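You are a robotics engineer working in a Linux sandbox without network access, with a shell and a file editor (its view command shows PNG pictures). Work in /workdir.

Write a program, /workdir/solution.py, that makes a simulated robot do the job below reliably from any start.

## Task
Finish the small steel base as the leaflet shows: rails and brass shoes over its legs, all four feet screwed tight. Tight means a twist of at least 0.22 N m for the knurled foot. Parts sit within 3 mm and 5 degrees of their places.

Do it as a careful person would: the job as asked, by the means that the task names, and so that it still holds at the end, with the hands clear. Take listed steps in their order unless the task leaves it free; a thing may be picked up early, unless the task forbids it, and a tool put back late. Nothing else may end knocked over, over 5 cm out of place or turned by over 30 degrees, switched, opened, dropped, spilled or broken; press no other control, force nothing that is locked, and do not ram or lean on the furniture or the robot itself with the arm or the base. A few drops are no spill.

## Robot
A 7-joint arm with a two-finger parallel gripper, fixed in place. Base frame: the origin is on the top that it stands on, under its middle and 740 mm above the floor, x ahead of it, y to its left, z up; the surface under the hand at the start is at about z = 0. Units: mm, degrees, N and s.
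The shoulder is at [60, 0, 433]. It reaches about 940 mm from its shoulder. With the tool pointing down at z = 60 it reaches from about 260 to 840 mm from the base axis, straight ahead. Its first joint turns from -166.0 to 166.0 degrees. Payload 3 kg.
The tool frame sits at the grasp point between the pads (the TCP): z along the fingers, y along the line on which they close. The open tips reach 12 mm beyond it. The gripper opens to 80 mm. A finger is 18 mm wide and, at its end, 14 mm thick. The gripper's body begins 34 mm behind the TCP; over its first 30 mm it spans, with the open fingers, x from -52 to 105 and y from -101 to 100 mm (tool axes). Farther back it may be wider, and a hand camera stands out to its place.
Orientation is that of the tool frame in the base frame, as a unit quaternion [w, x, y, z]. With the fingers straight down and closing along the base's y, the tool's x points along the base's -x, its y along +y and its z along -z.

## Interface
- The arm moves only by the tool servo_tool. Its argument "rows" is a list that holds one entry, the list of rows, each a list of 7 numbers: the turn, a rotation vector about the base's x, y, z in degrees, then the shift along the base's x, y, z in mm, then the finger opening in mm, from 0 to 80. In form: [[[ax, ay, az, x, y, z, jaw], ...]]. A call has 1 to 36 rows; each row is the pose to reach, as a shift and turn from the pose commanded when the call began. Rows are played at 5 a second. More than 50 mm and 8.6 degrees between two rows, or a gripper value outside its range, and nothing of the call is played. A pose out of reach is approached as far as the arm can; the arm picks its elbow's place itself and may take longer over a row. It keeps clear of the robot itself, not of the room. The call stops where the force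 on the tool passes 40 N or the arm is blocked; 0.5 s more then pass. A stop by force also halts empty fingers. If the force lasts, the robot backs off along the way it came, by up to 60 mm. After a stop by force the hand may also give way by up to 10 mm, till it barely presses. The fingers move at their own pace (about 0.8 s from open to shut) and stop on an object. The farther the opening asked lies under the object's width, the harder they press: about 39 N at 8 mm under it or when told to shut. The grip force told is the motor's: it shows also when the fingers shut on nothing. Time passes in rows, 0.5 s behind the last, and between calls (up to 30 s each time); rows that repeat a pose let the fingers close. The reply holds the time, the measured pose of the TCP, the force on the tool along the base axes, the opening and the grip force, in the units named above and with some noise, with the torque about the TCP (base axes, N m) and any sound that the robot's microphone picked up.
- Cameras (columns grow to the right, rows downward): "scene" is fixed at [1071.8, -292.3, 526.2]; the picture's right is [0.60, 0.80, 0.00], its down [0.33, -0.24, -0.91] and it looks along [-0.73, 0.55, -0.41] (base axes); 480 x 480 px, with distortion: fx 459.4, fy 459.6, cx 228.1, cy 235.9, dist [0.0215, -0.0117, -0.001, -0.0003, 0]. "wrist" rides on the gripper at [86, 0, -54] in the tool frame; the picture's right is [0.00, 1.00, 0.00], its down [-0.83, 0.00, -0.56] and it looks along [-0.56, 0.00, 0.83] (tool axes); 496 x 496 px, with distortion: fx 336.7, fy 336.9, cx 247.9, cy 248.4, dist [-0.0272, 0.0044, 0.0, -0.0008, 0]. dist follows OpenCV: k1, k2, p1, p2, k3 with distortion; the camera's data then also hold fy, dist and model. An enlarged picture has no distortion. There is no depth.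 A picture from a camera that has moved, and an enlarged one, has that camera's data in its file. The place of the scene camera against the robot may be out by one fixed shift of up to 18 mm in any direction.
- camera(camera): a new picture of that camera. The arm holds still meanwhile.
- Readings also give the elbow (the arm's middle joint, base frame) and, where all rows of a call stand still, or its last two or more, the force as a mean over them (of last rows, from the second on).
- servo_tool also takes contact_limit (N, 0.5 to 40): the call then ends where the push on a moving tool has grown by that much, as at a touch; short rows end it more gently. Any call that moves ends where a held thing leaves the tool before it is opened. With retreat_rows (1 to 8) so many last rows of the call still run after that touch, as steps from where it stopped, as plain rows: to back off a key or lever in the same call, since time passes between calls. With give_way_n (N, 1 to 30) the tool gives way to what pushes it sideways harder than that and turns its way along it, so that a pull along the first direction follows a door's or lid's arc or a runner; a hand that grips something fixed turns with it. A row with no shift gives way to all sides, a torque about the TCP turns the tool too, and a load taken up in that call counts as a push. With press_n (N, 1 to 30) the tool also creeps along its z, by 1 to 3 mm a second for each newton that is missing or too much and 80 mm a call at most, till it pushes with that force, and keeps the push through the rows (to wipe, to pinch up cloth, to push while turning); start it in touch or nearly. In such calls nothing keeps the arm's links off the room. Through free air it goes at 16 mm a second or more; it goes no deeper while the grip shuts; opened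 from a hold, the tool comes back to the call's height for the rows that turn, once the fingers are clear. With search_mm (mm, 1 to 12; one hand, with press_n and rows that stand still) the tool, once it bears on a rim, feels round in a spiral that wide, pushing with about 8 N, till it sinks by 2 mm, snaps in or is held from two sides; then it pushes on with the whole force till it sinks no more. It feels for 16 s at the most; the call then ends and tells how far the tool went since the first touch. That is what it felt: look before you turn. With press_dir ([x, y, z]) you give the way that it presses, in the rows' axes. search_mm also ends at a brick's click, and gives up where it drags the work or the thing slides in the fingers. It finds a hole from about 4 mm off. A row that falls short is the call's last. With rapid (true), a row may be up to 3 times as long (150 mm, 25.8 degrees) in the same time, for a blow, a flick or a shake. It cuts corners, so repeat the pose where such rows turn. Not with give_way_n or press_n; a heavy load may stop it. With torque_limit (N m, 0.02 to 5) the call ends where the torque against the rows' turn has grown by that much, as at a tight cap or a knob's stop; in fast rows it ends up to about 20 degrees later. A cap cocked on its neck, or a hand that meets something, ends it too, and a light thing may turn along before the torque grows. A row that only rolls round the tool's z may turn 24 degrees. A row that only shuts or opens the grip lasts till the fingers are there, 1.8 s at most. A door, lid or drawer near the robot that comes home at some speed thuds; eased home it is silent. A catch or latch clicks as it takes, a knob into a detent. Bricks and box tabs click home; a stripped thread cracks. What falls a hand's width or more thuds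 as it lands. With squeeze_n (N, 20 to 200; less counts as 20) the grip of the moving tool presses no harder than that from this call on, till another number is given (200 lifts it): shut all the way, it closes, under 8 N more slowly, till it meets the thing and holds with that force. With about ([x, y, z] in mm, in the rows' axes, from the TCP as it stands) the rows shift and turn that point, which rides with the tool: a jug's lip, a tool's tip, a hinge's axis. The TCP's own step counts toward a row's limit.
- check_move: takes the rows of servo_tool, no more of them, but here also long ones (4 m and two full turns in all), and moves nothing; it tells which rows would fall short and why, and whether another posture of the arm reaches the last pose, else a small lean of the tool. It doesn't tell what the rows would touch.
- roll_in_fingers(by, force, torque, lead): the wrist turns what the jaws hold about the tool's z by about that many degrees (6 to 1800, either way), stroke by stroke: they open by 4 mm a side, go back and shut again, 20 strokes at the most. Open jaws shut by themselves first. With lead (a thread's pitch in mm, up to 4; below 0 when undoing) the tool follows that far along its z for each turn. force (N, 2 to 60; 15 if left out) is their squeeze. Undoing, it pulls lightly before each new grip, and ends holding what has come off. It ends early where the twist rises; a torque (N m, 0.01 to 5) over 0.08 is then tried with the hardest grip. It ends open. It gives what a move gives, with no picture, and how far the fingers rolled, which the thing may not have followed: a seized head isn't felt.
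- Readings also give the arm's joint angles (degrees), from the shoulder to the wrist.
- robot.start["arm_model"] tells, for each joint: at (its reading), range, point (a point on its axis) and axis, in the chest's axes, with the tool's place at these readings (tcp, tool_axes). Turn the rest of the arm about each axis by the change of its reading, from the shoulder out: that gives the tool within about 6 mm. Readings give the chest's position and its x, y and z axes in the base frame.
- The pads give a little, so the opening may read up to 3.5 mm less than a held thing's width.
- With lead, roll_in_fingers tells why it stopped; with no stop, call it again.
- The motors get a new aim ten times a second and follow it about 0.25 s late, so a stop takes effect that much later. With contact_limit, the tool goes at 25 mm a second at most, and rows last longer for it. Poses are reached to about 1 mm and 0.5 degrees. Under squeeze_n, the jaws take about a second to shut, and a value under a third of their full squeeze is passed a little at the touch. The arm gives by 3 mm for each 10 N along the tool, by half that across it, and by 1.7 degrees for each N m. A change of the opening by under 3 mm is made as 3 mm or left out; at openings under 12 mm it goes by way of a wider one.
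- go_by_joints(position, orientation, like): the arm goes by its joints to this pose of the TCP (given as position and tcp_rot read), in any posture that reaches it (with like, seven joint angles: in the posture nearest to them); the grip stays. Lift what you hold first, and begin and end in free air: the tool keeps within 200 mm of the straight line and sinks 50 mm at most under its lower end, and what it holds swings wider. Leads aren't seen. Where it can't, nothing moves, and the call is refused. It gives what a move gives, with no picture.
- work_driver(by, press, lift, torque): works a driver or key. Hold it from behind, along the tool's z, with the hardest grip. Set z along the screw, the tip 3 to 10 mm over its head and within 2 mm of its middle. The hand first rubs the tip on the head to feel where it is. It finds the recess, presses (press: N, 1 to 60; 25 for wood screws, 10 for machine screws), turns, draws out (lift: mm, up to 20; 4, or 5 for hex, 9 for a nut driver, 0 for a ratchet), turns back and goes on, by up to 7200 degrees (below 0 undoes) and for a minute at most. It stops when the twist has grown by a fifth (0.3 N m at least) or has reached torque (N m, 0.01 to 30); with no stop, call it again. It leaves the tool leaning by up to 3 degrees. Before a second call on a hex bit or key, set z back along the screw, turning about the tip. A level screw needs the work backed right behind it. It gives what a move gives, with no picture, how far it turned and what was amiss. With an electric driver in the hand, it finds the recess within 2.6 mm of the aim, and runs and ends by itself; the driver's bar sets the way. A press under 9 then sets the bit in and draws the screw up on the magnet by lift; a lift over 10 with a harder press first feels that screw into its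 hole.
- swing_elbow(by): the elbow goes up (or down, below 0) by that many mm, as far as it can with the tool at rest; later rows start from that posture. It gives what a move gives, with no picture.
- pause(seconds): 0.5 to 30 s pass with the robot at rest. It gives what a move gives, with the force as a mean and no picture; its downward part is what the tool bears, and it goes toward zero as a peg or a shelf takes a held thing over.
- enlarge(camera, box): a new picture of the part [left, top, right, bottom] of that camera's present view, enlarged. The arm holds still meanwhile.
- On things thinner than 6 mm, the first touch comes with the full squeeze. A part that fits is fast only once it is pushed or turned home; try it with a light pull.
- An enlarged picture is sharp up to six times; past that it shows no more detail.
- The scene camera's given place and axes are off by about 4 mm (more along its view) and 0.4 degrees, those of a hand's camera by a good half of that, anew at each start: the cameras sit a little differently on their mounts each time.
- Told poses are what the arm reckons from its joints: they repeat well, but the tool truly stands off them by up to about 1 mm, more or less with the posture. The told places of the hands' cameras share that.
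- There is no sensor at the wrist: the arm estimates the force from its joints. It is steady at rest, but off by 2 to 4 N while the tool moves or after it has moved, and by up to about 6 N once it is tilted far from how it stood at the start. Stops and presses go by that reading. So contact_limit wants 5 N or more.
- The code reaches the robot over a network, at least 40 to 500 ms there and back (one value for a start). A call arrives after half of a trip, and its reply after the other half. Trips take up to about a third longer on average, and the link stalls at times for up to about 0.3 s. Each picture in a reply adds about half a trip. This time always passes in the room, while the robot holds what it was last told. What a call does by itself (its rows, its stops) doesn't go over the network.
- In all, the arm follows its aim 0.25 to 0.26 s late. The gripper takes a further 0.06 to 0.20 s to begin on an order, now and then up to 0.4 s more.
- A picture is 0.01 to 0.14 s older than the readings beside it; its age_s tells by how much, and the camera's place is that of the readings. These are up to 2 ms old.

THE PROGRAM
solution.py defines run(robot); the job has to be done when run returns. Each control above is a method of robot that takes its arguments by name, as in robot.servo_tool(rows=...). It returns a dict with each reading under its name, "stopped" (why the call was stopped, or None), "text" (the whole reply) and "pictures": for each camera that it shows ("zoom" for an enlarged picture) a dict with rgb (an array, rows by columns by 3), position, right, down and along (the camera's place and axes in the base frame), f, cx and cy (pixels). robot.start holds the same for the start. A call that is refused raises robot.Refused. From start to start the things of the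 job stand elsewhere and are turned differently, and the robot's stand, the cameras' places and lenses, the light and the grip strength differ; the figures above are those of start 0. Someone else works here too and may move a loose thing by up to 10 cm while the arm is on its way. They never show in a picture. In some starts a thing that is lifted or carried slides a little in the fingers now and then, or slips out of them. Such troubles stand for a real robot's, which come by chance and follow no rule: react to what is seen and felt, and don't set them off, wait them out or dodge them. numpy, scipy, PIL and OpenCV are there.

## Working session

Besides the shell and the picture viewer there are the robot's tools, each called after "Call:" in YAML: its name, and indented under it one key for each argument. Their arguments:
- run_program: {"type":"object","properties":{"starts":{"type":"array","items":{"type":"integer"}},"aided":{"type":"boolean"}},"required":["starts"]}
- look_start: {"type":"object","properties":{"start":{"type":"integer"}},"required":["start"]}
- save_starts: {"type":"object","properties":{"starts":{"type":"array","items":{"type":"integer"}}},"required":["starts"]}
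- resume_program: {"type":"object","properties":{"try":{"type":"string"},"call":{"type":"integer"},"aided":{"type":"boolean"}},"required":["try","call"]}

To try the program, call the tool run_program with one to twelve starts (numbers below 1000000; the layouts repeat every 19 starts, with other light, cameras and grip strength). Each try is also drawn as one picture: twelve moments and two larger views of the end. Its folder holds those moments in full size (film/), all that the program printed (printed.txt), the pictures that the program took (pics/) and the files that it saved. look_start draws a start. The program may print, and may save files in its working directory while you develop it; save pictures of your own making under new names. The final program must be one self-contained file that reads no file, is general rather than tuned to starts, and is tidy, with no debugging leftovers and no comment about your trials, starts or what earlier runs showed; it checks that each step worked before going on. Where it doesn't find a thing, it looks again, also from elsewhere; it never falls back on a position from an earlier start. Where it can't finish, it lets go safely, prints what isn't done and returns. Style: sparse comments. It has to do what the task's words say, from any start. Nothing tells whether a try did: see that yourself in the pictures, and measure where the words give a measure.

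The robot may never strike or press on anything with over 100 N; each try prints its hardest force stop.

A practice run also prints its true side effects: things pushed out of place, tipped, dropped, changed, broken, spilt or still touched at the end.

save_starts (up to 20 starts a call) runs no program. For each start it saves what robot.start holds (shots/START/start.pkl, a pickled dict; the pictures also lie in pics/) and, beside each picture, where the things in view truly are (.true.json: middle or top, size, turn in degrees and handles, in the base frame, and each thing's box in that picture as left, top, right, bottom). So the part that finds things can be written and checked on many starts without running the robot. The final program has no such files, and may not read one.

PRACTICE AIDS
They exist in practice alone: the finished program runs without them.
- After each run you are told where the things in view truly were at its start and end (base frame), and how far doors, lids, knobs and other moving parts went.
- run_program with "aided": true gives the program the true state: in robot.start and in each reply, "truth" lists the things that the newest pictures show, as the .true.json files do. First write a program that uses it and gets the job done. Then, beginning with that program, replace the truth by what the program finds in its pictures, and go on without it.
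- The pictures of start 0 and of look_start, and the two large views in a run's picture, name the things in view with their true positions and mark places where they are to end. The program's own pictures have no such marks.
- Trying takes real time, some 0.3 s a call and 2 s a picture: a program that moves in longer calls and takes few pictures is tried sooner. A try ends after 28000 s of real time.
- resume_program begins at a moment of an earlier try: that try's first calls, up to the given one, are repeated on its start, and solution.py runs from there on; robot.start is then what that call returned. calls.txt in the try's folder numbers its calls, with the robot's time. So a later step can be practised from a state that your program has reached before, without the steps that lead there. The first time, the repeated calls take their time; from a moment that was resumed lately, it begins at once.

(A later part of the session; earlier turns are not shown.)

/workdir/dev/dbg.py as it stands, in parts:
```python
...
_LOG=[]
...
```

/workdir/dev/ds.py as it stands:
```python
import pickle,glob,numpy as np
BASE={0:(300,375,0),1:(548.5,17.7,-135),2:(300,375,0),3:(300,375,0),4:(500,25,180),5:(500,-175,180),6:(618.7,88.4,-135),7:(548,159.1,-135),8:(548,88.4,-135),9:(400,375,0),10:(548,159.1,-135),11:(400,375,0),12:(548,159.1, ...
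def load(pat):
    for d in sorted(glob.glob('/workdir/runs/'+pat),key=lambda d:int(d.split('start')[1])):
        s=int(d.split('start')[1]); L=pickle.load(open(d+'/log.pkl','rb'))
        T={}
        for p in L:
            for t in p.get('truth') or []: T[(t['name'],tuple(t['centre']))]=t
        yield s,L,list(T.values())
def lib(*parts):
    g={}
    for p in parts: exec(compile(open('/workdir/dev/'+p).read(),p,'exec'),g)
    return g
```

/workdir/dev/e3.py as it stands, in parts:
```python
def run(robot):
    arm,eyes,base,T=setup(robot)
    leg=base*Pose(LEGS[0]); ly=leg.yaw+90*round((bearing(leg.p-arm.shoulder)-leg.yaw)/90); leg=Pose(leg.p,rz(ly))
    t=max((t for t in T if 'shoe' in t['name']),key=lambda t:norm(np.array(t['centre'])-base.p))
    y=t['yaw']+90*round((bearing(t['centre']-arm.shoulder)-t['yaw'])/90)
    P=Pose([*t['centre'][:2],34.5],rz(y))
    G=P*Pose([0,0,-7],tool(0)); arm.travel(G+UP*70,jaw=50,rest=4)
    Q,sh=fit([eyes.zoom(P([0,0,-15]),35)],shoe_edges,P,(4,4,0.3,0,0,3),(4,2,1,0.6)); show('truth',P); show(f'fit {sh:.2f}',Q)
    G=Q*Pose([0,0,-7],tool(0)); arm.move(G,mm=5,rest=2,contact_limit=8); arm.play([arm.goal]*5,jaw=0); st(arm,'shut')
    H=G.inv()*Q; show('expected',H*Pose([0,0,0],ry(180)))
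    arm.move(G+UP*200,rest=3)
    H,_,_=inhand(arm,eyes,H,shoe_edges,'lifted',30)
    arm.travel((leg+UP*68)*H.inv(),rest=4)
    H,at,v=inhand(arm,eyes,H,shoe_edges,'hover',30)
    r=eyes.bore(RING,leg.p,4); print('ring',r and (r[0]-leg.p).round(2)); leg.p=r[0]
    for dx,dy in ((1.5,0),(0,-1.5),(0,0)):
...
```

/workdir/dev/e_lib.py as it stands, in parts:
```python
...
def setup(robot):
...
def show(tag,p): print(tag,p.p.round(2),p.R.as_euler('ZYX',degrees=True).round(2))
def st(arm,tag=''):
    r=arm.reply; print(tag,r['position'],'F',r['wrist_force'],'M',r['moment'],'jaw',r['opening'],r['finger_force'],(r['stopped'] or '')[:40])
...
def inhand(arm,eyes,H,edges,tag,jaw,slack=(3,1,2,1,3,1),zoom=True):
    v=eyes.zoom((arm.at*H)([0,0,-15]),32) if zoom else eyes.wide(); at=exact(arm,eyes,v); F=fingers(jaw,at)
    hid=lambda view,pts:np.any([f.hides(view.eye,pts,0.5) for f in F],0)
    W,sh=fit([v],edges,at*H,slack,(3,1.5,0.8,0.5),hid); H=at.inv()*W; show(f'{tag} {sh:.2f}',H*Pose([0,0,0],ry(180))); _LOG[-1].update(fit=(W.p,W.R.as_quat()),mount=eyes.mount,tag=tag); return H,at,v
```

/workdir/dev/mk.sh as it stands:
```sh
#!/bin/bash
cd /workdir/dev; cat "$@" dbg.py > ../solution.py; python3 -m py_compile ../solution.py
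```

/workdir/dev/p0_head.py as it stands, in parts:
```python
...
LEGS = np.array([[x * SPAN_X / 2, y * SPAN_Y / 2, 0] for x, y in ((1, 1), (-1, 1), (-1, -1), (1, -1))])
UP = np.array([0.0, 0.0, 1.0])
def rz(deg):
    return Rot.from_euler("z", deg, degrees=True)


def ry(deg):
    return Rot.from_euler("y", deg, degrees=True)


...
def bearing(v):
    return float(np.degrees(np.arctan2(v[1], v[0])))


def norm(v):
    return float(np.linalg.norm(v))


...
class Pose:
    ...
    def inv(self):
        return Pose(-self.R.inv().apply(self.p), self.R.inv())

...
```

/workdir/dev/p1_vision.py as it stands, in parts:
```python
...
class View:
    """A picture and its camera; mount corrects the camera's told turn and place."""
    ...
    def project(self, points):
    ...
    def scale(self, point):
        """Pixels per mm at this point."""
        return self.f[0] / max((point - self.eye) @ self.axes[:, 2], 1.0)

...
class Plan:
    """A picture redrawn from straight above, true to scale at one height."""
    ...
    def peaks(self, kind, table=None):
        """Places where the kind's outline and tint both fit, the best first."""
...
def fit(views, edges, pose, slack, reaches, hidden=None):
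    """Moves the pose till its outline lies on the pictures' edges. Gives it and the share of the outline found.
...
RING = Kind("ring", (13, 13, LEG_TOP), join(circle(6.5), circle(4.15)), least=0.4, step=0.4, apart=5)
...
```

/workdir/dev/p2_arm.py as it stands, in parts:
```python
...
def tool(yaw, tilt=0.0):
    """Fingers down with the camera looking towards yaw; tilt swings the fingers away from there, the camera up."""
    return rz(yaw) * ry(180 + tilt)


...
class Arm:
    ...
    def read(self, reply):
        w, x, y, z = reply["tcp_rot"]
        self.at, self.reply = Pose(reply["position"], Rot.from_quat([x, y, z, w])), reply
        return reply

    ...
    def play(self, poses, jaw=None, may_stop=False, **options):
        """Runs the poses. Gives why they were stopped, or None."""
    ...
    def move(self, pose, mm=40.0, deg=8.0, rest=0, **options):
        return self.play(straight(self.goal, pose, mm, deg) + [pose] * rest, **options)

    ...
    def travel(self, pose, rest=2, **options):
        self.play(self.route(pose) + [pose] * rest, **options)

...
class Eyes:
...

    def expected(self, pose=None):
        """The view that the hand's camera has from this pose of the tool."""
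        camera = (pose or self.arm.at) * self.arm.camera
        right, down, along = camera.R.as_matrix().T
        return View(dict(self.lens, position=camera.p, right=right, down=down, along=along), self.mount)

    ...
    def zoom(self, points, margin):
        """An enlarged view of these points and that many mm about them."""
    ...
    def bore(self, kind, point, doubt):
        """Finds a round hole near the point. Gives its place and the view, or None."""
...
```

View /workdir/dev/a.png

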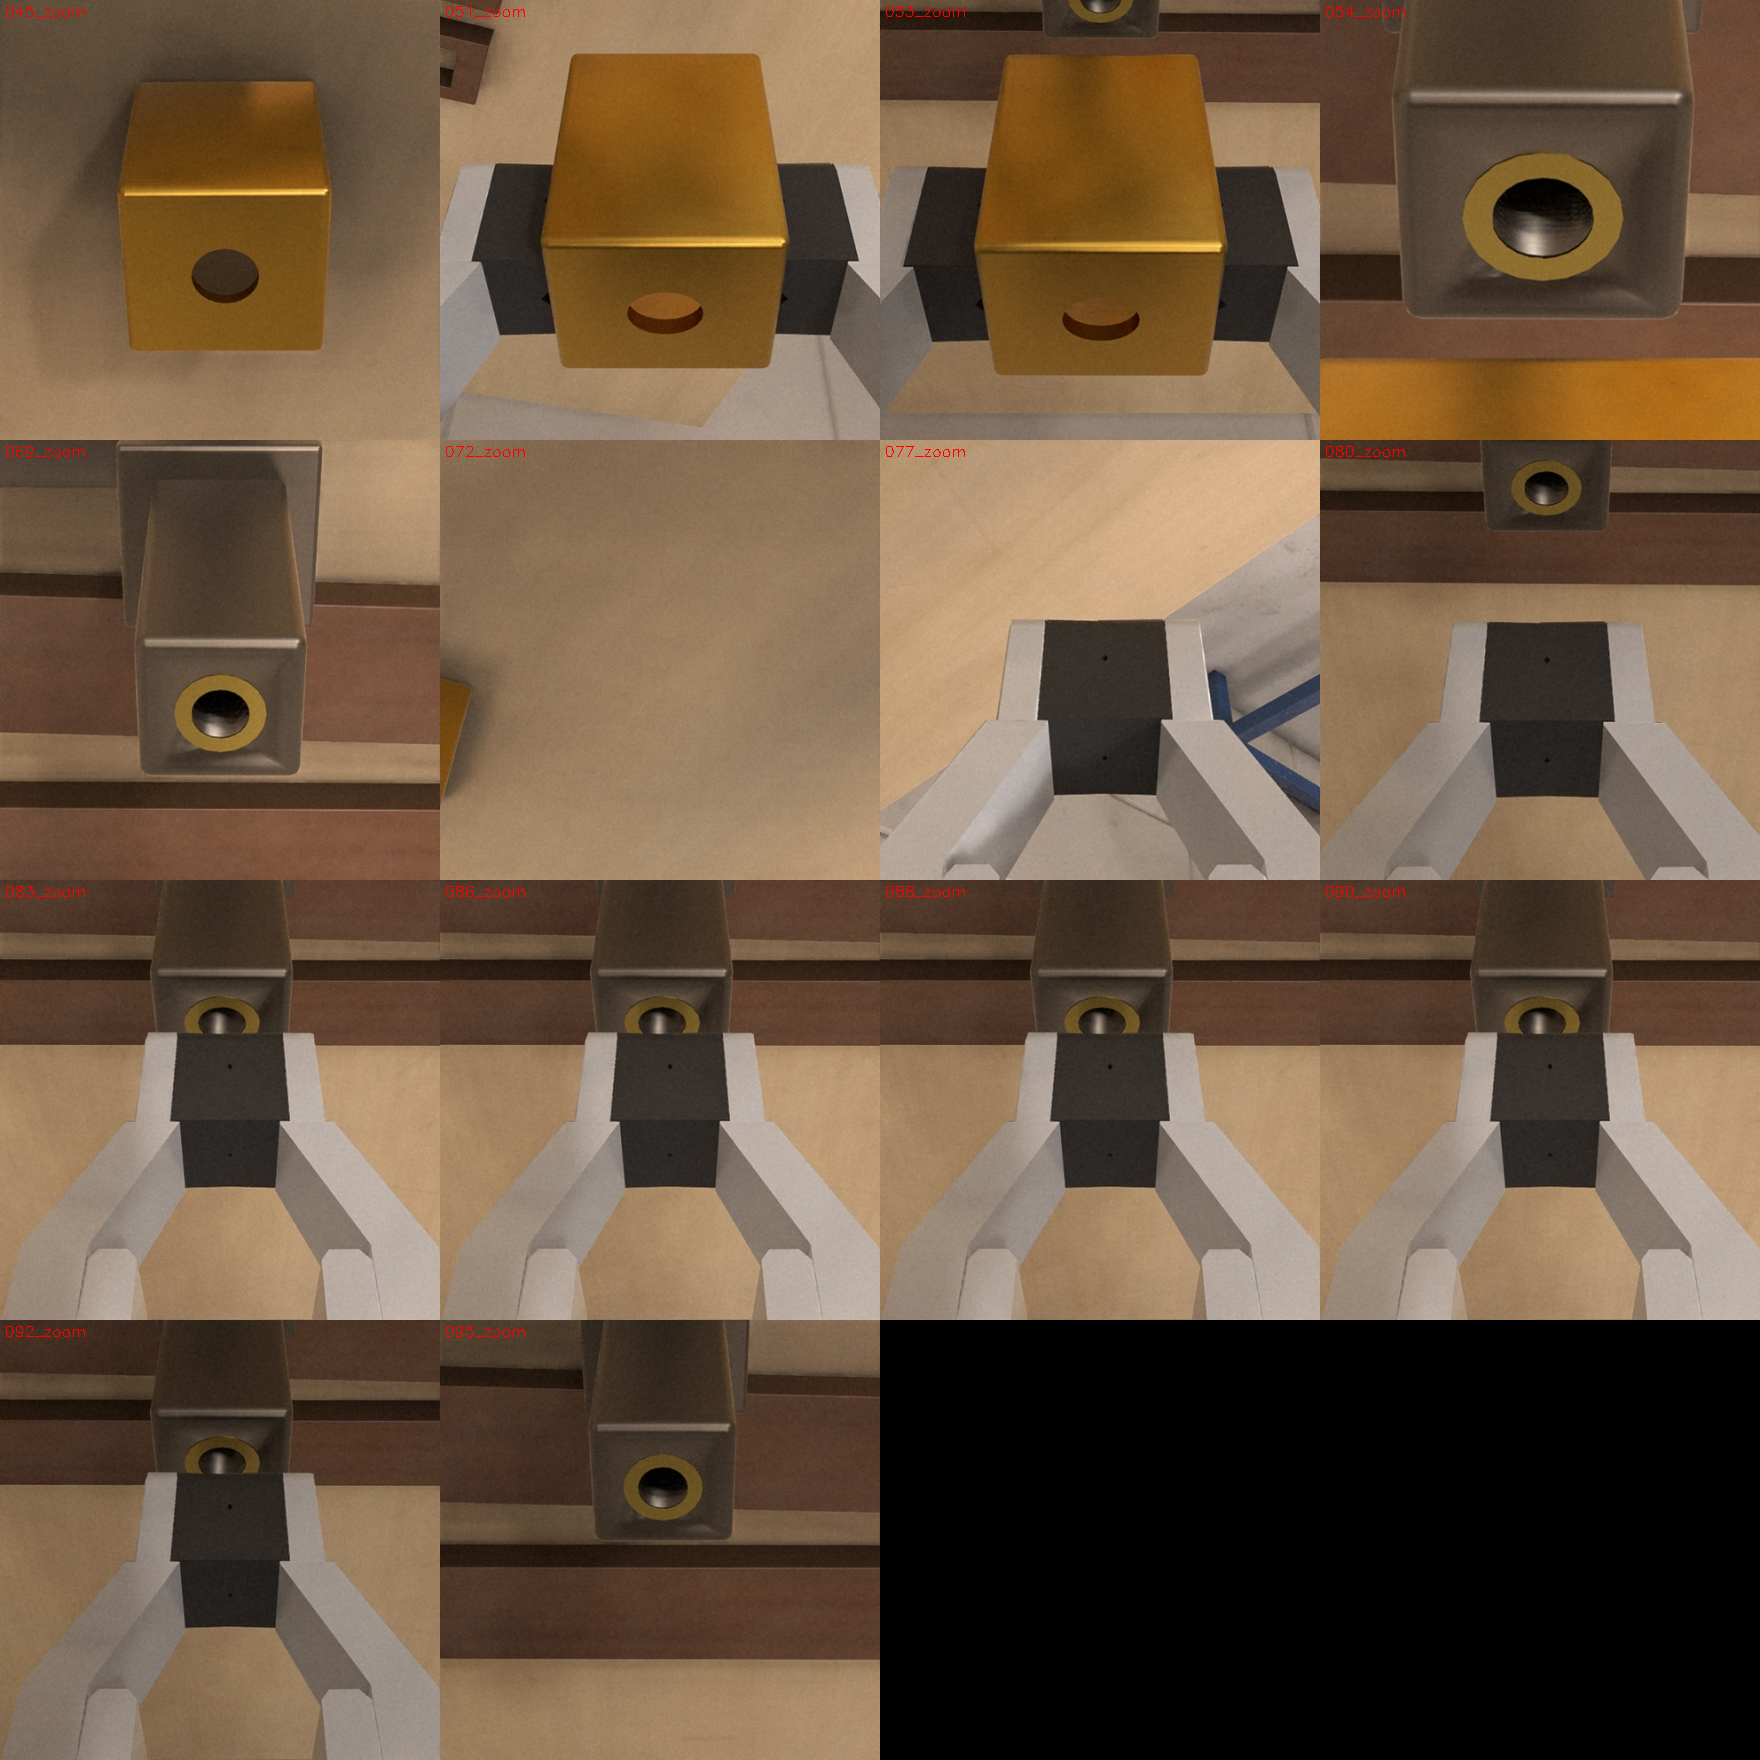

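View /workdir/runs/011_start4/film.png

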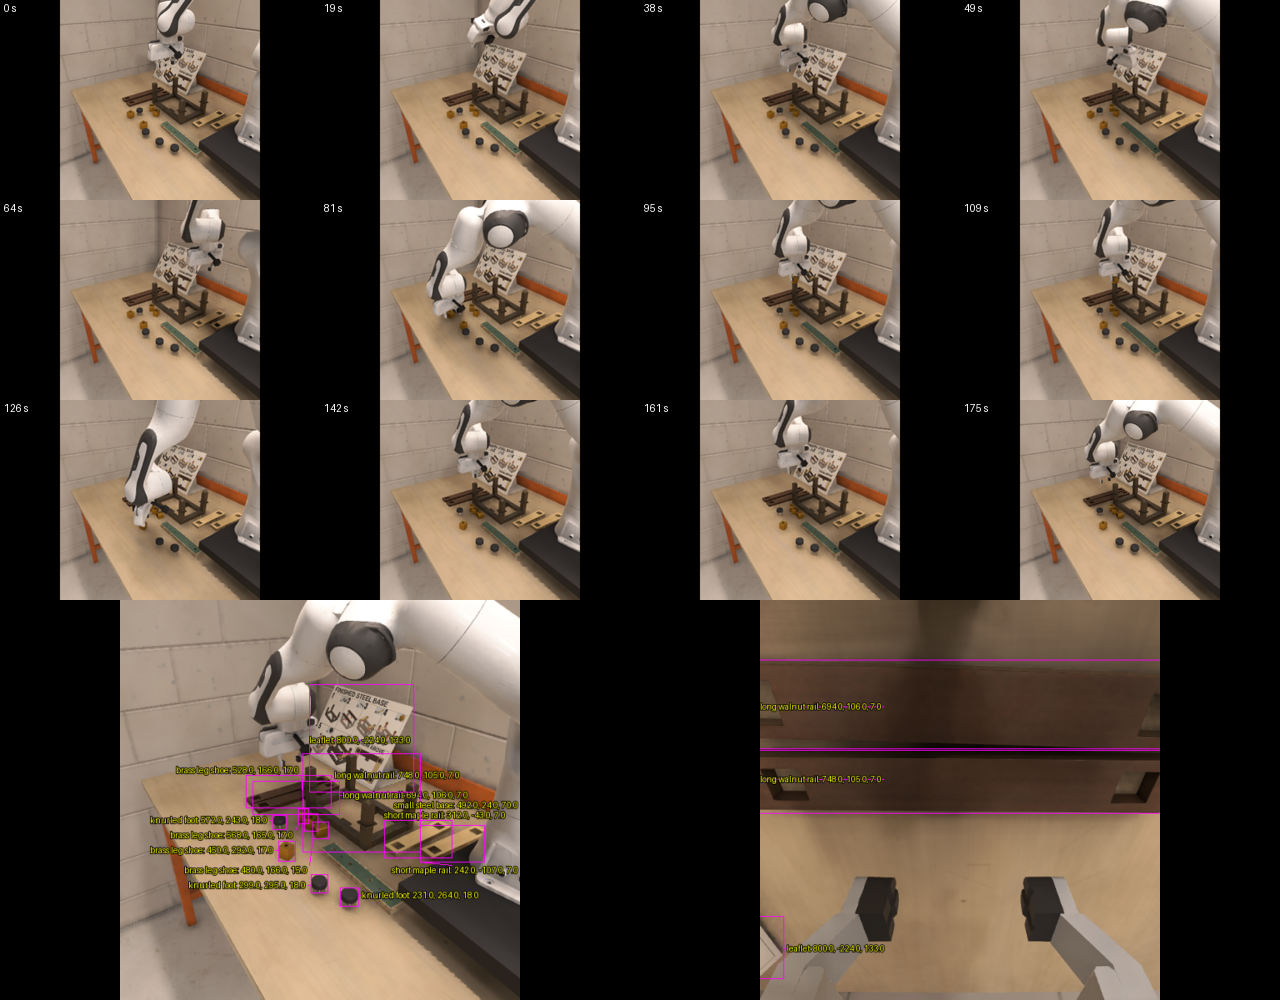

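```bash
cd /workdir; python3 - <<'E'
import pickle
L=pickle.load(open('runs/011_start4/log.pkl','rb'))
for p in L:
    if p['n']>34: print(p['n'],[(t['name'][:7],t['centre']) for t in p['truth'] or [] if 'rail' not in t['name']])
E
cut -c1-60 runs/011_start4/calls.txt | sed -n 50,62p
```

```text
36 [('brass l', [567.0, 165.0, 17.0]), ('brass l', [450.0, 289.0, 17.0]), ('brass l', [576.0, 300.0, 17.0]), ('brass l', [508.0, 173.0, 17.0]), ('knurled', [299.0, 295.0, 18.0]), ('knurled', [573.0, 244.0, 18.0]), ('knurled', [391.0, 312.0, 18.0]), ('knurled', [231.0, 264.0, 18.0]), ('small s', [500.0, 25.0, 70.0])]
40 [('brass l', [567.0, 165.0, 17.0]), ('brass l', [450.0, 289.0, 17.0]), ('brass l', [576.0, 300.0, 217.0]), ('brass l', [508.0, 173.0, 17.0]), ('knurled', [299.0, 295.0, 18.0]), ('knurled', [572.0, 243.0, 18.0]), ('knurled', [391.0, 312.0, 18.0]), ('knurled', [231.0, 264.0, 18.0]), ('small s', [500.0, 25.0, 70.0])]
42 [('brass l', [567.0, 165.0, 17.0]), ('brass l', [450.0, 289.0, 17.0]), ('brass l', [624.0, 105.0, 192.0]), ('brass l', [508.0, 173.0, 17.0]), ('knurled', [299.0, 295.0, 18.0]), ('knurled', [572.0, 243.0, 18.0]), ('knurled', [391.0, 312.0, 18.0]), ('knurled', [231.0, 264.0, 18.0]), ('small s', [500.0, 25.0, 70.0]), ('leaflet', [800.0, -224.0, 133.0])]
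43 [('brass l', [567.0, 165.0, 17.0]), ('brass l', [450.0, 289.0, 17.0]), ('brass l', [624.0, 105.0, 192.0]), ('brass l', [508.0, 173.0, 17.0]), ('knurled', [299.0, 295.0, 18.0]), ('knurled', [572.0, 243.0, 18.0]), ('knurled', [391.0, 312.0, 18.0]), ('knurled', [231.0, 264.0, 18.0]), ('small s', [500.0, 25.0, 70.0]), ('leaflet', [800.0, -224.0, 133.0])]
54 [('brass l', [567.0, 165.0, 17.0]), ('brass l', [450.0, 289.0, 17.0]), ('brass l', [623.0, 94.0, 215.0]), ('brass l', [508.0, 173.0, 17.0]), ('knurled', [299.0, 295.0, 18.0]), ('knurled', [572.0, 243.0, 18.0]), ('knurled', [391.0, 312.0, 18.0]), ('knurled', [231.0, 264.0, 18.0]), ('small s', [500.0, 25.0, 70.0]), ('leaflet', [800.0, -224.0, 133.0])]
56 [('brass l', [568.0, 165.0, 17.0]), ('brass l', [450.0, 292.0, 17.0]), ('brass l', [480.0, 166.0, 15.0]), ('brass l', [528.0, 166.0, 17.0]), ('knurled', [299.0, 295.0, 18.0]), ('knurled', [572.0, 243.0, 18.0]), ('knurled', [256.0, 1002.0, -722.0]), ('knurled', [231.0, 264.0, 18.0]), ('small s', [500.0, 25.0, 70.0])]
60 [('brass l', [568.0, 165.0, 17.0]), ('brass l', [450.0, 292.0, 17.0]), ('brass l', [480.0, 166.0, 15.0]), ('brass l', [528.0, 166.0, 17.0]), ('knurled', [299.0, 295.0, 18.0]), ('knurled', [572.0, 243.0, 18.0]), ('knurled', [35.0, 954.0, -722.0]), ('knurled', [231.0, 264.0, 18.0]), ('small s', [500.0, 25.0, 70.0])]
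62 [('brass l', [568.0, 165.0, 17.0]), ('brass l', [450.0, 292.0, 17.0]), ('brass l', [480.0, 166.0, 15.0]), ('brass l', [528.0, 166.0, 17.0]), ('knurled', [299.0, 295.0, 18.0]), ('knurled', [572.0, 243.0, 18.0]), ('knurled', [35.0, 954.0, -722.0]), ('knurled', [231.0, 264.0, 18.0]), ('small s', [500.0, 25.0, 70.0]), ('leaflet', [800.0, -224.0, 133.0])]
65 [('brass l', [568.0, 165.0, 17.0]), ('brass l', [450.0, 292.0, 17.0]), ('brass l', [480.0, 166.0, 15.0]), ('brass l', [528.0, 166.0, 17.0]), ('knurled', [299.0, 295.0, 18.0]), ('knurled', [572.0, 243.0, 18.0]), ('knurled', [35.0, 954.0, -722.0]), ('knurled', [231.0, 264.0, 18.0]), ('small s', [500.0, 25.0, 70.0]), ('leaflet', [800.0, -224.0, 133.0])]
67 [('brass l', [568.0, 165.0, 17.0]), ('brass l', [450.0, 292.0, 17.0]), ('brass l', [480.0, 166.0, 15.0]), ('brass l', [528.0, 166.0, 17.0]), ('knurled', [299.0, 295.0, 18.0]), ('knurled', [572.0, 243.0, 18.0]), ('knurled', [35.0, 954.0, -722.0]), ('knurled', [231.0, 264.0, 18.0]), ('small s', [500.0, 25.0, 70.0]), ('leaflet', [800.0, -224.0, 133.0])]
69 [('brass l', [568.0, 165.0, 17.0]), ('brass l', [450.0, 292.0, 17.0]), ('brass l', [480.0, 166.0, 15.0]), ('brass l', [528.0, 166.0, 17.0]), ('knurled', [299.0, 295.0, 18.0]), ('knurled', [572.0, 243.0, 18.0]), ('knurled', [35.0, 954.0, -722.0]), ('knurled', [231.0, 264.0, 18.0]), ('small s', [500.0, 25.0, 70.0]), ('leaflet', [800.0, -224.0, 133.0])]
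71 [('brass l', [568.0, 165.0, 17.0]), ('brass l', [450.0, 292.0, 17.0]), ('brass l', [480.0, 166.0, 15.0]), ('brass l', [528.0, 166.0, 17.0]), ('knurled', [299.0, 295.0, 18.0]), ('knurled', [572.0, 243.0, 18.0]), ('knurled', [35.0, 954.0, -722.0]), ('knurled', [231.0, 264.0, 18.0]), ('small s', [500.0, 25.0, 70.0]), ('leaflet', [800.0, -224.0, 133.0])]
73 [('brass l', [568.0, 165.0, 17.0]), ('brass l', [450.0, 292.0, 17.0]), ('brass l', [480.0, 166.0, 15.0]), ('brass l', [528.0, 166.0, 17.0]), ('knurled', [299.0, 295.0, 18.0]), ('knurled', [572.0, 243.0, 18.0]), ('knurled', [35.0, 954.0, -722.0]), ('knurled', [231.0, 264.0, 18.0]), ('small s', [500.0, 25.0, 70.0]), ('leaflet', [800.0, -224.0, 133.0])]
75 [('brass l', [568.0, 165.0, 17.0]), ('brass l', [450.0, 292.0, 17.0]), ('brass l', [480.0, 166.0, 15.0]), ('brass l', [528.0, 166.0, 17.0]), ('knurled', [299.0, 295.0, 18.0]), ('knurled', [572.0, 243.0, 18.0]), ('knurled', [35.0, 954.0, -722.0]), ('knurled', [231.0, 264.0, 18.0]), ('small s', [500.0, 25.0, 70.0]), ('leaflet', [800.0, -224.0, 133.0])]
50 109.1 s servo_tool
51 112.2 s servo_tool
52 118.1 s servo_tool
53 119.8 s servo_tool
54 120.0 s enlarge
55 125.9 s servo_tool
56 126.1 s enlarge
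57 131.9 s servo_tool
58 134.1 s servo_tool
59 137.0 s servo_tool
60 137.2 s enlarge
61 142.4 s servo_tool
62 142.6 s enlarge
```

```bash
cd /workdir/dev
cat > t.py <<'E'
from ds import *
g=lib('p0_head.py','p1_vision.py','p2_arm.py','p3_room.py'); globals().update(g)
np.set_printoptions(suppress=True,linewidth=200,precision=2)
for s,L,T in list(load('008_*'))+list(load('011_*')):
    Z=[p for p in L if p['tag']=='zoom'][4:13]
    base=Pose([*BASE[s][:2],140],rz(BASE[s][2])); 
    v=View(Z[0]); ring=min(base(LEGS),key=lambda r:norm(v.project(r)-248))
    sights=[]
    for p in Z:
        v=View(p)
        for _,pose in Plan(v,ring,17,.4).peaks(RING)[:1]:
            pose,sh=fit([v],RING.edges,pose,(2,2,0,0,0,0),(1,.6,.5)); sights.append((p,v.project(pose.p)))
    for fs in (1e-6,0.02):
        def misses(x):
            views=[View(p,x[:6]) for p,_ in sights]
            for v in views: v.f=v.f*(1+x[9])
            off=[(v.project(x[6:9])-uv)/v.scale(x[6:9]) for v,(_,uv) in zip(views,sights)]
            return np.r_[np.ravel(off)/.12,x[:3]/.4,x[3:6]/2.5,(x[8]-140)/1.0,x[9]/fs]
        r=least_squares(misses,np.r_[np.zeros(6),ring,0],x_scale=[1]*9+[fs])
        sd=np.sqrt(np.diag(np.linalg.inv(r.jac.T@r.jac)))
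        print(s,r.x[:6],r.x[6:9]-ring,'f%%=%.2f'%(100*r.x[9]),'rms %.3f'%np.std(r.fun[:-8]*.12),'sd',sd[:9],(sd[9]*100).round(2))
E
python3 t.py
```

```text
7 [ 0.4   0.02 -0.43 -2.51  0.28  1.09] [-1.26  1.67  0.83] f%=0.00 rms 0.172 sd [0.05 0.04 0.05 0.11 0.22 0.21 0.05 0.05 0.22] 0.0
7 [ 0.46 -0.02 -0.44 -2.42  0.54 -0.51] [-1.29  1.71  1.  ] f%=1.03 rms 0.153 sd [0.05 0.04 0.05 0.12 0.24 0.65 0.05 0.05 0.23] 0.4
8 [ 0.04  0.03  0.25  2.97 -0.96  1.22] [ 0.14 -0.22 -0.09] f%=0.00 rms 0.218 sd [0.05 0.04 0.05 0.11 0.22 0.21 0.05 0.05 0.22] 0.0
8 [ 0.11 -0.02  0.24  3.1  -0.69 -0.69] [ 0.1  -0.16  0.13] f%=1.21 rms 0.200 sd [0.05 0.04 0.05 0.12 0.24 0.67 0.05 0.05 0.23] 0.41
13 [-0.3  -0.12  0.12  1.93 -0.58 -1.13] [ 0.89  0.09 -0.22] f%=0.00 rms 0.094 sd [0.05 0.04 0.05 0.12 0.22 0.21 0.05 0.05 0.22] 0.0
13 [-0.28 -0.14  0.12  1.98 -0.48 -1.91] [ 0.89  0.12 -0.13] f%=0.48 rms 0.086 sd [0.05 0.04 0.05 0.12 0.24 0.68 0.05 0.05 0.23] 0.41
16 [-0.07  0.22  0.37  2.58 -0.12  0.6 ] [ 0.43 -0.43 -0.27] f%=0.00 rms 0.156 sd [0.04 0.03 0.05 0.12 0.22 0.21 0.05 0.05 0.23] 0.0
16 [-0.09  0.2   0.37  2.63 -0.1  -0.65] [ 0.45 -0.37 -0.1 ] f%=0.70 rms 0.145 sd [0.05 0.04 0.05 0.12 0.22 0.65 0.05 0.06 0.24] 0.35
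17 [-0.11  0.12  0.3  -0.94  0.3   2.9 ] [-0.34 -0.16 -0.23] f%=-0.00 rms 0.150 sd [0.05 0.04 0.05 0.11 0.22 0.2  0.05 0.05 0.22] 0.0
17 [-0.14  0.14  0.3  -0.99  0.17  3.82] [-0.33 -0.19 -0.34] f%=-0.59 rms 0.141 sd [0.05 0.04 0.05 0.12 0.24 0.64 0.05 0.05 0.23] 0.39
4 [-0.15 -0.14  0.06  0.46 -1.73 -4.57] [-0.4   0.75 -0.59] f%=-0.00 rms 0.082 sd [0.05 0.04 0.05 0.12 0.23 0.21 0.05 0.05 0.22] 0.0
4 [-0.16 -0.14  0.06  0.45 -1.76 -4.35] [-0.39  0.74 -0.61] f%=-0.13 rms 0.082 sd [0.05 0.04 0.05 0.12 0.24 0.7  0.05 0.05 0.23] 0.41
```

```bash
cd /workdir/dev; cat > e4.py <<'E'
def views(arm,eyes,G,P,tag):
    for d in ((0,0,70),(-60,0,70),(35,0,70),(-20,45,70),(-20,-45,70),(0,0,40)):
        arm.move(G+(G.R.apply([d[0],d[1],0])+UP*d[2]),rest=4); eyes.zoom(P([0,0,-15]),32); _LOG[-1].update(tag=tag,mount=eyes.mount,P=(P.p,P.R.as_quat()))
def tri(arm,eyes,G,p):
    A=[];b=[]
    for d in ((-60,0,0),(0,0,0)):
        arm.move(G+G.R.apply(d),rest=4); q,v=eyes.bore(RING,p,5); u=(q-v.eye)/norm(q-v.eye); M=np.eye(3)-np.outer(u,u); A.append(M); b.append(M@v.eye)
    return np.linalg.lstsq(np.vstack(A),np.hstack(b),rcond=None)[0]
def free(T,name): return max((t for t in T if name in t['name'] and not t['tilt'] and t['centre'][2]<19),key=lambda t:min([norm(np.subtract(t['centre'],u['centre'])) for u in T if u is not t]+[norm(t['centre'][:2])-200]))
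def run(robot):
    arm,eyes,base,T=setup(robot)
    leg=base*Pose(LEGS[0]); ly=leg.yaw+90*round((bearing(leg.p-arm.shoulder)-leg.yaw)/90); leg=Pose(leg.p,rz(ly))
    t=free(T,'shoe')
    y=t['yaw']+90*round((bearing(t['centre']-arm.shoulder)-t['yaw'])/90)
    P=Pose([*t['centre'][:2],34.5],rz(y))
    G=P*Pose([0,0,-7],tool(0)); arm.travel(G+UP*70,jaw=42,rest=4)
    views(arm,eyes,G,P,'shoe'); Z=[View(p,eyes.mount) for p in _LOG[-6:]]
    Q,sh=fit(Z,shoe_edges,P,(4,4,3,0,0,3),(4,2,1,0.6)); show('truth',P); show(f'fit {sh:.2f}',Q)
    G=Q*Pose([0,0,-7],tool(0)); arm.move(G,mm=5,rest=2,contact_limit=8); eyes.zoom(P([0,0,-15]),32); _LOG[-1].update(tag='shoe',mount=eyes.mount,P=(P.p,P.R.as_quat()))
    arm.play([arm.goal]*5,jaw=0); st(arm,'shut')
    H=arm.at.inv()*Q; show('expected',H*Pose([0,0,0],ry(180)))
    arm.move(G+UP*200,rest=3)
    H2,_,_=inhand(arm,eyes,H,shoe_edges,'lifted',30); H.p[1]=H2.p[1]; H.R=H2.R
    arm.travel((leg+UP*68)*H.inv(),rest=4)
    r=tri(arm,eyes,arm.goal,leg.p); print('ring',(r-leg.p).round(2)); leg.p=r
    arm.move((leg+UP*38)*H.inv(),mm=8,rest=3); show('over',leg.inv()*arm.at*H)
    arm.move((leg+UP*0)*H.inv(),mm=2,rest=2,contact_limit=6,may_stop=True); st(arm,'   in'); show('   in slot',leg.inv()*arm.at*H)
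    if (leg.inv()*arm.at*H).p[2]>20:
        arm.play([arm.goal]*3,press_n=8,search_mm=3,may_stop=True); st(arm,'search'); print(arm.reply['stopped']); show('   in slot',leg.inv()*arm.at*H)
        arm.move(arm.goal+UP*(-(leg.inv()*arm.at*H).p[2]),mm=2,rest=2,contact_limit=6,may_stop=True); show('   in slot',leg.inv()*arm.at*H)
        if (leg.inv()*arm.at*H).p[2]>20: return
    arm.play([arm.goal]*3,jaw=50); arm.move(arm.goal+UP*60,rest=3)
    t=free(T,'foot')
    P=Pose([*t['centre'][:2],35],rz(bearing(t['centre']-arm.shoulder)))
    G=P*Pose([0,0,-4],tool(0)); arm.travel(G+UP*70,jaw=48,rest=4)
    views(arm,eyes,G,P,'foot'); Z=[View(p,eyes.mount) for p in _LOG[-6:]]
    Q,sh=fit(Z,foot_edges,P,(4,4,3,1,1,0),(4,2,1,0.6)); show('truth',P); show(f'fit {sh:.2f}',Q)
    G=Pose(Q.p,P.R)*Pose([0,0,-4],tool(0)); arm.move(G,mm=5,rest=2,contact_limit=8); eyes.zoom(P([0,0,-15]),32); _LOG[-1].update(tag='foot',mount=eyes.mount,P=(P.p,P.R.as_quat()))
    arm.play([arm.goal]*5,jaw=0); st(arm,'shut')
    H=arm.at.inv()*Pose(Q.p,P.R); show('expected',H*Pose([0,0,0],ry(180)))
    arm.move(G+UP*200,rest=3)
    H2,_,_=inhand(arm,eyes,H,foot_edges,'lifted',35,(3,1,2,1,3,0)); H.p[1]=H2.p[1]
    arm.travel((leg+UP*55)*H.inv(),rest=4)
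    arm.move((leg+UP*41)*H.inv(),mm=4,rest=3); show('over',leg.inv()*arm.at*H)
    arm.move((leg+UP*25)*H.inv(),mm=2,rest=2,contact_limit=6,may_stop=True); st(arm,'   in'); show('   in slot',leg.inv()*arm.at*H)
    eyes.zoom(leg.p+UP*15,35)
    for i in range(4):
        r=arm.read(robot.roll_in_fingers(by=1800,lead=1.25,torque=0.45,force=15)); arm.goal=arm.at; arm.jaw=r['opening']; st(arm,'roll'); print('  ',r['t'],r['fingers rolled'],r['strokes'],r['stopped'],[l for l in r['text'].split('\n') if l.split(':')[0] not in r],(leg.inv()*arm.at*H).p.round(1))
        eyes.zoom(leg.p+UP*15,35)
        if r['fingers rolled']<600: break
    arm.move(arm.goal+UP*60,jaw=60,rest=3); eyes.zoom(leg.p+UP*15,35)
E
./mk.sh p0_head.py p1_vision.py p2_arm.py p3_room.py e_lib.py e4.py
```

```text
(no output)
```

Call:
run_program:
  starts: [4,9,18]
  aided: true

```text
start 4: the program ran to its end; ended at 288 s after 89 calls; force stops 0; side effects: none; picture: runs/012_start4/film.png
truly, at the start (base frame, mm): long walnut rail middle [694.0, 106.0, 7.0], turned -92.0 degrees; long walnut rail middle [763.0, 105.0, 7.0], turned -90.0 degrees; short maple rail middle [312.0, -43.0, 7.0], turned -90.0 degrees; short maple rail middle [242.0, -107.0, 7.0], turned -93.0 degrees; brass leg shoe middle [567.0, 165.0, 17.0], turned -125.0 degrees; brass leg shoe middle [450.0, 289.0, 17.0], turned -65.0 degrees; brass leg shoe middle [576.0, 300.0, 17.0], turned 107.0 degrees; brass leg shoe middle [508.0, 173.0, 17.0], turned -153.0 degrees; knurled foot middle [299.0, 295.0, 18.0], turned 95.0 degrees; knurled foot middle [573.0, 244.0, 18.0], turned -83.0 degrees; knurled foot middle [391.0, 312.0, 18.0], turned 7.0 degrees; knurled foot middle [231.0, 264.0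, 18.0], turned -137.0 degrees; small steel base middle [500.0, 25.0, 70.0], turned 180.0 degrees
truly, at the end (base frame, mm): long walnut rail middle [694.0, 106.0, 7.0], turned -92.0 degrees; long walnut rail middle [763.0, 105.0, 7.0], turned -90.0 degrees; short maple rail middle [312.0, -43.0, 7.0], turned -90.0 degrees; short maple rail middle [242.0, -107.0, 7.0], turned -93.0 degrees; brass leg shoe middle [567.0, 165.0, 17.0], turned -125.0 degrees; brass leg shoe middle [624.0, 106.0, 125.0], turned -89.0 degrees; brass leg shoe middle [576.0, 300.0, 17.0], turned 107.0 degrees; brass leg shoe middle [508.0, 173.0, 17.0], turned -153.0 degrees; knurled foot middle [624.0, 106.0, 145.0], turned -97.0 degrees; knurled foot middle [573.0, 244.0, 18.0], turned -83.0 degrees; knurled foot middle [391.0, 312.0, 18.0], turned 7.0 degrees; knurled foot middle [231.0, 264.0, 18.0], turned -137.0 degrees; small steel base middle [500.0, 26.0, 70.0], turned -180.0 degrees; leaflet middle [800.0, -224.0, 133.0], turned 180.0 degrees
calib 9 [ -0.14  -0.13   0.06   0.43  -1.66  -4.73 624.61 105.72 139.54] rms 0.08
base [499.35  25.77 140.  ] -0.004 [[0.01, -0.0], [0.06, -0.07], [0.02, 0.03], [-0.09, 0.05]]
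truth [450.  289.   34.5] [25.  0.  0.]
fit 1.00 [449.98 289.81  33.  ] [25.07  0.    0.  ]
shut [450.2, 290.1, 26.2] F [-0.2, 0.6, -0.4] M [-0.27, -0.02, -0.11] jaw 30.0 35.9 
expected [ 0.32 -0.16 -6.8 ] [-0.25  0.03  0.11]
lifted 1.00 [-0.29  0.63 -6.73] [-0.02  0.94 -0.03]
ring [-0.19 -0.06 -0.14]
over [ 0.4  -0.17 38.03] [ 0.13 -0.1  -0.08]
   in [625.2, 105.6, 133.7] F [-1.0, 0.4, 3.8] M [-0.08, -0.29, 0.08] jaw 30.0 35.4 
   in slot [0.6  0.53 0.63] [ 0.02 -0.1  -0.08]
truth [299. 295.  35.] [50.96  0.    0.  ]
fit 0.98 [298.72 295.17  34.29] [50.96  0.02  0.11]
shut [299.4, 295.2, 30.5] F [-1.3, 1.7, 1.3] M [-0.37, -0.26, -0.03] jaw 34.2 35.7 
expected [ 0.45  0.51 -3.79] [-0.03 -0.    0.  ]
lifted 1.00 [-0.99  0.77 -3.28] [-0.03 -0.32  0.18]
over [ 0.3   0.67 41.03] [-0.08  0.11 -0.11]
   in [624.8, 105.9, 163.7] F [-0.5, 1.8, 1.7] M [-0.09, -0.13, 0.01] jaw 34.2 36.0 stopped in row 11: the force on the tool
   in slot [ 0.2   0.97 27.63] [-0.08  0.11 -0.  ]
roll [624.6, 106.2, 159.3] F [-1.2, 0.3, 0.0] M [-0.36, 0.05, -0.08] jaw 52.4 0.0 
   226.8 1030.0 7 None [] [ 1.3  0.3 23.2]
roll [624.5, 107.1, 157.2] F [-0.4, 2.0, -2.2] M [-0.29, -0.06, -0.06] jaw 52.6 0.0 the twist at the wrist rose to the torqu
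   286.0 534.0 6 the twist at the wrist rose to the torque asked for [] [-0.5  1.8 21.1]

start 9: the program ran to its end; ended at 321 s after 93 calls; force stops 0; side effects: none; picture: runs/012_start9/film.png
truly, at the start (base frame, mm): long walnut rail middle [195.0, 350.0, 7.0], turned 89.0 degrees; long walnut rail middle [79.0, 331.0, 7.0], turned 97.0 degrees; short maple rail middle [622.0, 445.0, 7.0], turned 90.0 degrees; short maple rail middle [731.0, 373.0, 7.0], turned 103.0 degrees; brass leg shoe middle [318.0, 111.0, 17.0], turned -18.0 degrees; brass leg shoe middle [392.0, 226.0, 17.0], turned -126.0 degrees; brass leg shoe middle [481.0, 69.0, 17.0], turned 6.0 degrees; brass leg shoe middle [315.0, 217.0, 17.0], turned 79.0 degrees; knurled foot middle [692.0, 89.0, 18.0], turned -157.0 degrees; knurled foot middle [582.0, 133.0, 18.0], turned 96.0 degrees; knurled foot middle [415.0, 163.0, 18.0], turned 90.0 degrees; knurled foot middle [717.0, 210.0, 22.0], turned 0.0 degrees
truly, at the end (base frame, mm): long walnut rail middle [195.0, 350.0, 7.0], turned 89.0 degrees; long walnut rail middle [79.0, 331.0, 7.0], turned 97.0 degrees; short maple rail middle [622.0, 445.0, 7.0], turned 90.0 degrees; short maple rail middle [731.0, 373.0, 7.0], turned 103.0 degrees; brass leg shoe middle [318.0, 111.0, 17.0], turned -18.0 degrees; brass leg shoe middle [392.0, 226.0, 17.0], turned -126.0 degrees; brass leg shoe middle [524.0, 454.0, 125.0], turned 0.0 degrees; brass leg shoe middle [315.0, 217.0, 17.0], turned 79.0 degrees; knurled foot middle [524.0, 453.0, 145.0], turned -41.0 degrees; knurled foot middle [582.0, 133.0, 18.0], turned 96.0 degrees; knurled foot middle [415.0, 163.0, 18.0], turned 90.0 degrees; knurled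 foot middle [717.0, 210.0, 22.0], turned 0.0 degrees; small steel base middle [399.0, 373.0, 70.0], turned 0.0 degrees
calib 9 [ -0.1   -0.42  -0.18   3.04  -0.1    6.27 524.37 295.42 139.32] rms 0.189
base [399.09 375.29 140.  ] -0.02 [[0.07, -0.01], [-0.1, 0.07], [0.09, -0.05], [-0.06, -0.01]]
truth [481.   69.   34.5] [6. 0. 0.]
fit 0.99 [480.55  69.99  32.73] [6.24 0.   0.  ]
shut [480.6, 70.1, 26.1] F [-1.4, -0.5, 0.5] M [0.12, -0.14, 0.07] jaw 30.0 40.2 
expected [ 0.07 -0.11 -6.63] [-0.28 -0.12 -0.11]
lifted 1.00 [ 0.21  1.07 -7.76] [-0.2  -1.22  0.06]
ring [-0.14  0.4   0.26]
over [ 0.4   0.11 37.87] [0.11 0.04 0.06]
   in [524.9, 454.5, 159.1] F [2.4, -0.8, -1.5] M [0.04, 0.15, 0.05] jaw 30.0 40.0 stopped in row 14: the force on the tool
   in slot [ 1.   -0.09 25.47] [0.11 0.04 0.06]
search [524.4, 453.8, 132.5] F [0.8, 0.3, 1.8] M [-0.14, 0.1, 0.04] jaw 30.0 40.0 stopped in row 3: it sank and bears agai
stopped in row 3: it sank and bears again, or is held from two sides; the commanded pose is now the measured one
   in slot [ 0.47 -0.79 -1.13] [ 0.79 -0.07  0.07]
   in slot [ 0.37 -0.99 -0.53] [ 0.79 -0.07  0.07]
truth [692.  89.  35.] [8. 0. 0.]
fit 0.94 [691.28  89.59  34.17] [ 8.   -0.02 -0.1 ]
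shut [691.4, 90.0, 30.7] F [-0.6, 0.7, 2.7] M [-0.15, -0.06, 0.09] jaw 33.9 40.1 
expected [ 0.18 -0.38 -3.47] [-0.32  0.01  0.11]
lifted 0.98 [-1.58  0.53 -2.94] [-0.32 -0.12 -0.3 ]
over [-0.07  0.07 41.01] [ 0.11 -0.34  0.11]
   in [524.2, 454.4, 169.6] F [0.3, -1.7, 1.1] M [0.05, 0.07, 0.08] jaw 33.9 40.1 stopped in row 10: the force on the tool
   in slot [ 0.03 -0.73 32.81] [ 0.11 -0.34  0.11]
roll [525.0, 453.2, 166.7] F [0.6, 0.5, 1.3] M [-0.07, 0.03, 0.01] jaw 52.6 0.0 
   234.2 990.0 7 None [] [ 1.6 -2.3 29.9]
roll [523.8, 453.5, 165.4] F [0.4, 0.0, -1.1] M [0.1, 0.06, 0.09] jaw 52.3 0.1 the twist at the wrist rose to the torqu
   304.2 662.0 7 the twist at the wrist rose to the torque asked for [] [-0.7 -2.  28.6]
roll [523.9, 453.6, 166.3] F [-0.4, -0.5, -0.8] M [-0.05, 0.01, 0.03] jaw 51.5 0.1 the twist at the wrist rose to the torqu
   318.4 17.0 2 the twist at the wrist rose to the torque asked for [] [-0.5 -1.7 29.5]

start 18: the program crashed; ended at 16 s after 7 calls; force stops 0; side effects: none; picture: runs/012_start18/film.png
truly, at the start (base frame, mm): long walnut rail middle [691.0, 328.0, 7.0], turned -43.0 degrees; long walnut rail middle [718.0, 479.0, 7.0], turned -55.0 degrees; short maple rail middle [407.0, 21.0, 7.0], turned -37.0 degrees; short maple rail middle [391.0, -99.0, 7.0], turned -57.0 degrees; brass leg shoe middle [507.0, 333.0, 17.0], turned 172.0 degrees; brass leg shoe middle [306.0, 356.0, 17.0], turned -110.0 degrees; brass leg shoe middle [421.0, 264.0, 17.0], turned 6.0 degrees; knurled foot middle [454.0, 463.0, 18.0], turned -97.0 degrees; knurled foot middle [296.0, 271.0, 18.0], turned 68.0 degrees; knurled foot middle [372.0, 327.0, 18.0], turned 154.0 degrees; small steel base middle [548.0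, 159.0, 70.0], turned -135.0 degrees
truly, at the end (base frame, mm): long walnut rail middle [691.0, 328.0, 7.0], turned -43.0 degrees; long walnut rail middle [718.0, 479.0, 7.0], turned -55.0 degrees; short maple rail middle [407.0, 21.0, 7.0], turned -37.0 degrees; short maple rail middle [391.0, -99.0, 7.0], turned -57.0 degrees; brass leg shoe middle [507.0, 333.0, 17.0], turned 172.0 degrees; brass leg shoe middle [177.0, 188.0, 17.0], turned 59.0 degrees; brass leg shoe middle [306.0, 356.0, 17.0], turned -110.0 degrees; brass leg shoe middle [421.0, 264.0, 17.0], turned 6.0 degrees; knurled foot middle [454.0, 463.0, 18.0], turned -97.0 degrees; knurled foot middle [296.0, 271.0, 18.0], turned 68.0 degrees; knurled foot middle [372.0, 327.0, 18.0], turned 154.0 degrees; knurled foot middle [175.0, 90.0, 18.0], turned -179.0 degrees
Traceback (most recent call last):
  File "solution.py", line 666, in run
    try: _run(SPY)
         ~~~~^^^^^
  File "solution.py", line 605, in run
    arm,eyes,base,T=setup(robot)
                    ~~~~~^^^^^^^
  File "solution.py", line 572, in setup
    rings=[eyes.bore(RING,p,12)[0] for p in base(LEGS)]
           ~~~~~~~~~~~~~~~~~~~~^^^
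TypeError: 'NoneType' object is not subscriptable
```

```bash
cd /workdir/dev; python3 - <<'E'
import pickle,cv2,numpy as np
ims=[]
for r,sl in (('012_start4',slice(-5,None)),('012_start9',slice(-6,None)),('012_start18',slice(0,5))):
    L=pickle.load(open(f'../runs/{r}/log.pkl','rb'))
    for p in L[sl]:
        im=cv2.resize(np.ascontiguousarray(p['rgb'][...,::-1]),(420,420)); cv2.putText(im,f"{r} {p['n']}",(4,16),0,0.5,(0,0,255),1); ims.append(im)
        if '18' not in r: print(p['n'],[t['centre'] for t in p['truth'] if 'foot' in t['name'] and t['centre'][2]>100 or 'small' in t['name']])
while len(ims)%4: ims.append(ims[0]*0)
cv2.imwrite('a.png',np.vstack([np.hstack(ims[i:i+4]) for i in range(0,len(ims),4)]))
E
grep roll_in ../runs/012_start9/spy.txt | cut -c1-900
```

```text
79 [[299.0, 295.0, 218.0], [500.0, 25.0, 70.0]]
83 [[624.0, 106.0, 151.0], [500.0, 25.0, 70.0]]
85 [[624.0, 106.0, 147.0], [500.0, 25.0, 70.0]]
87 [[624.0, 106.0, 145.0], [500.0, 26.0, 70.0]]
89 [[624.0, 106.0, 145.0], [500.0, 26.0, 70.0]]
81 [[691.0, 90.0, 217.0], [400.0, 373.0, 70.0]]
85 [[525.0, 454.0, 156.0], [400.0, 373.0, 70.0]]
87 [[525.0, 453.0, 148.0], [400.0, 373.0, 70.0]]
89 [[524.0, 453.0, 145.0], [399.0, 373.0, 70.0]]
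91 [[524.0, 453.0, 145.0], [399.0, 373.0, 70.0]]
93 [[524.0, 453.0, 145.0], [399.0, 373.0, 70.0]]
86 roll_in_fingers {'by': 1800, 'lead': 1.25, 'torque': 0.45, 'force': 15} rows= | t: 234.2 ; position: [525.0, 453.2, 166.7] ; tcp_rot: [0.0, 0.714, 0.7, -0.002] ; wrist_force: [0.6, 0.5, 1.3] ; mean force: [0.5, 0.52, 0.57] ; moment: [-0.07, 0.03, 0.01] ; opening: 52.6 ; finger_force: 0.0 ; joint angles: [68.4, 42.6, -26.0, 102.6, 26.6, 41.2, 119.2] ; fingers rolled: 990.0 ; strokes: 7
88 roll_in_fingers {'by': 1800, 'lead': 1.25, 'torque': 0.45, 'force': 15} rows= | t: 304.2 ; position: [523.8, 453.5, 165.4] ; tcp_rot: [-0.008, -0.468, 0.884, 0.0] ; wrist_force: [0.4, 0.0, -1.1] ; mean force: [0.28, 0.01, -1.09] ; moment: [0.1, 0.06, 0.09] ; opening: 52.3 ; finger_force: 0.1 ; joint angles: [34.0, 39.7, 11.1, 102.9, -10.9, 39.3, -4.7] ; fingers rolled: 662.0 ; strokes: 7 ; stopped: the twist at the wrist rose to the torque asked for
90 roll_in_fingers {'by': 1800, 'lead': 1.25, 'torque': 0.45, 'force': 15} rows= | t: 318.4 ; position: [523.9, 453.6, 166.3] ; tcp_rot: [-0.007, -0.304, 0.953, 0.001] ; wrist_force: [-0.4, -0.5, -0.8] ; mean force: [-0.4, -0.37, -0.78] ; moment: [-0.05, 0.01, 0.03] ; opening: 51.5 ; finger_force: 0.1 ; joint angles: [37.3, 39.2, 7.4, 103.2, -6.8, 38.7, 13.0] ; fingers rolled: 17.0 ; strokes: 2 ; stopped: the twist at the wrist rose to the torque asked for
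```

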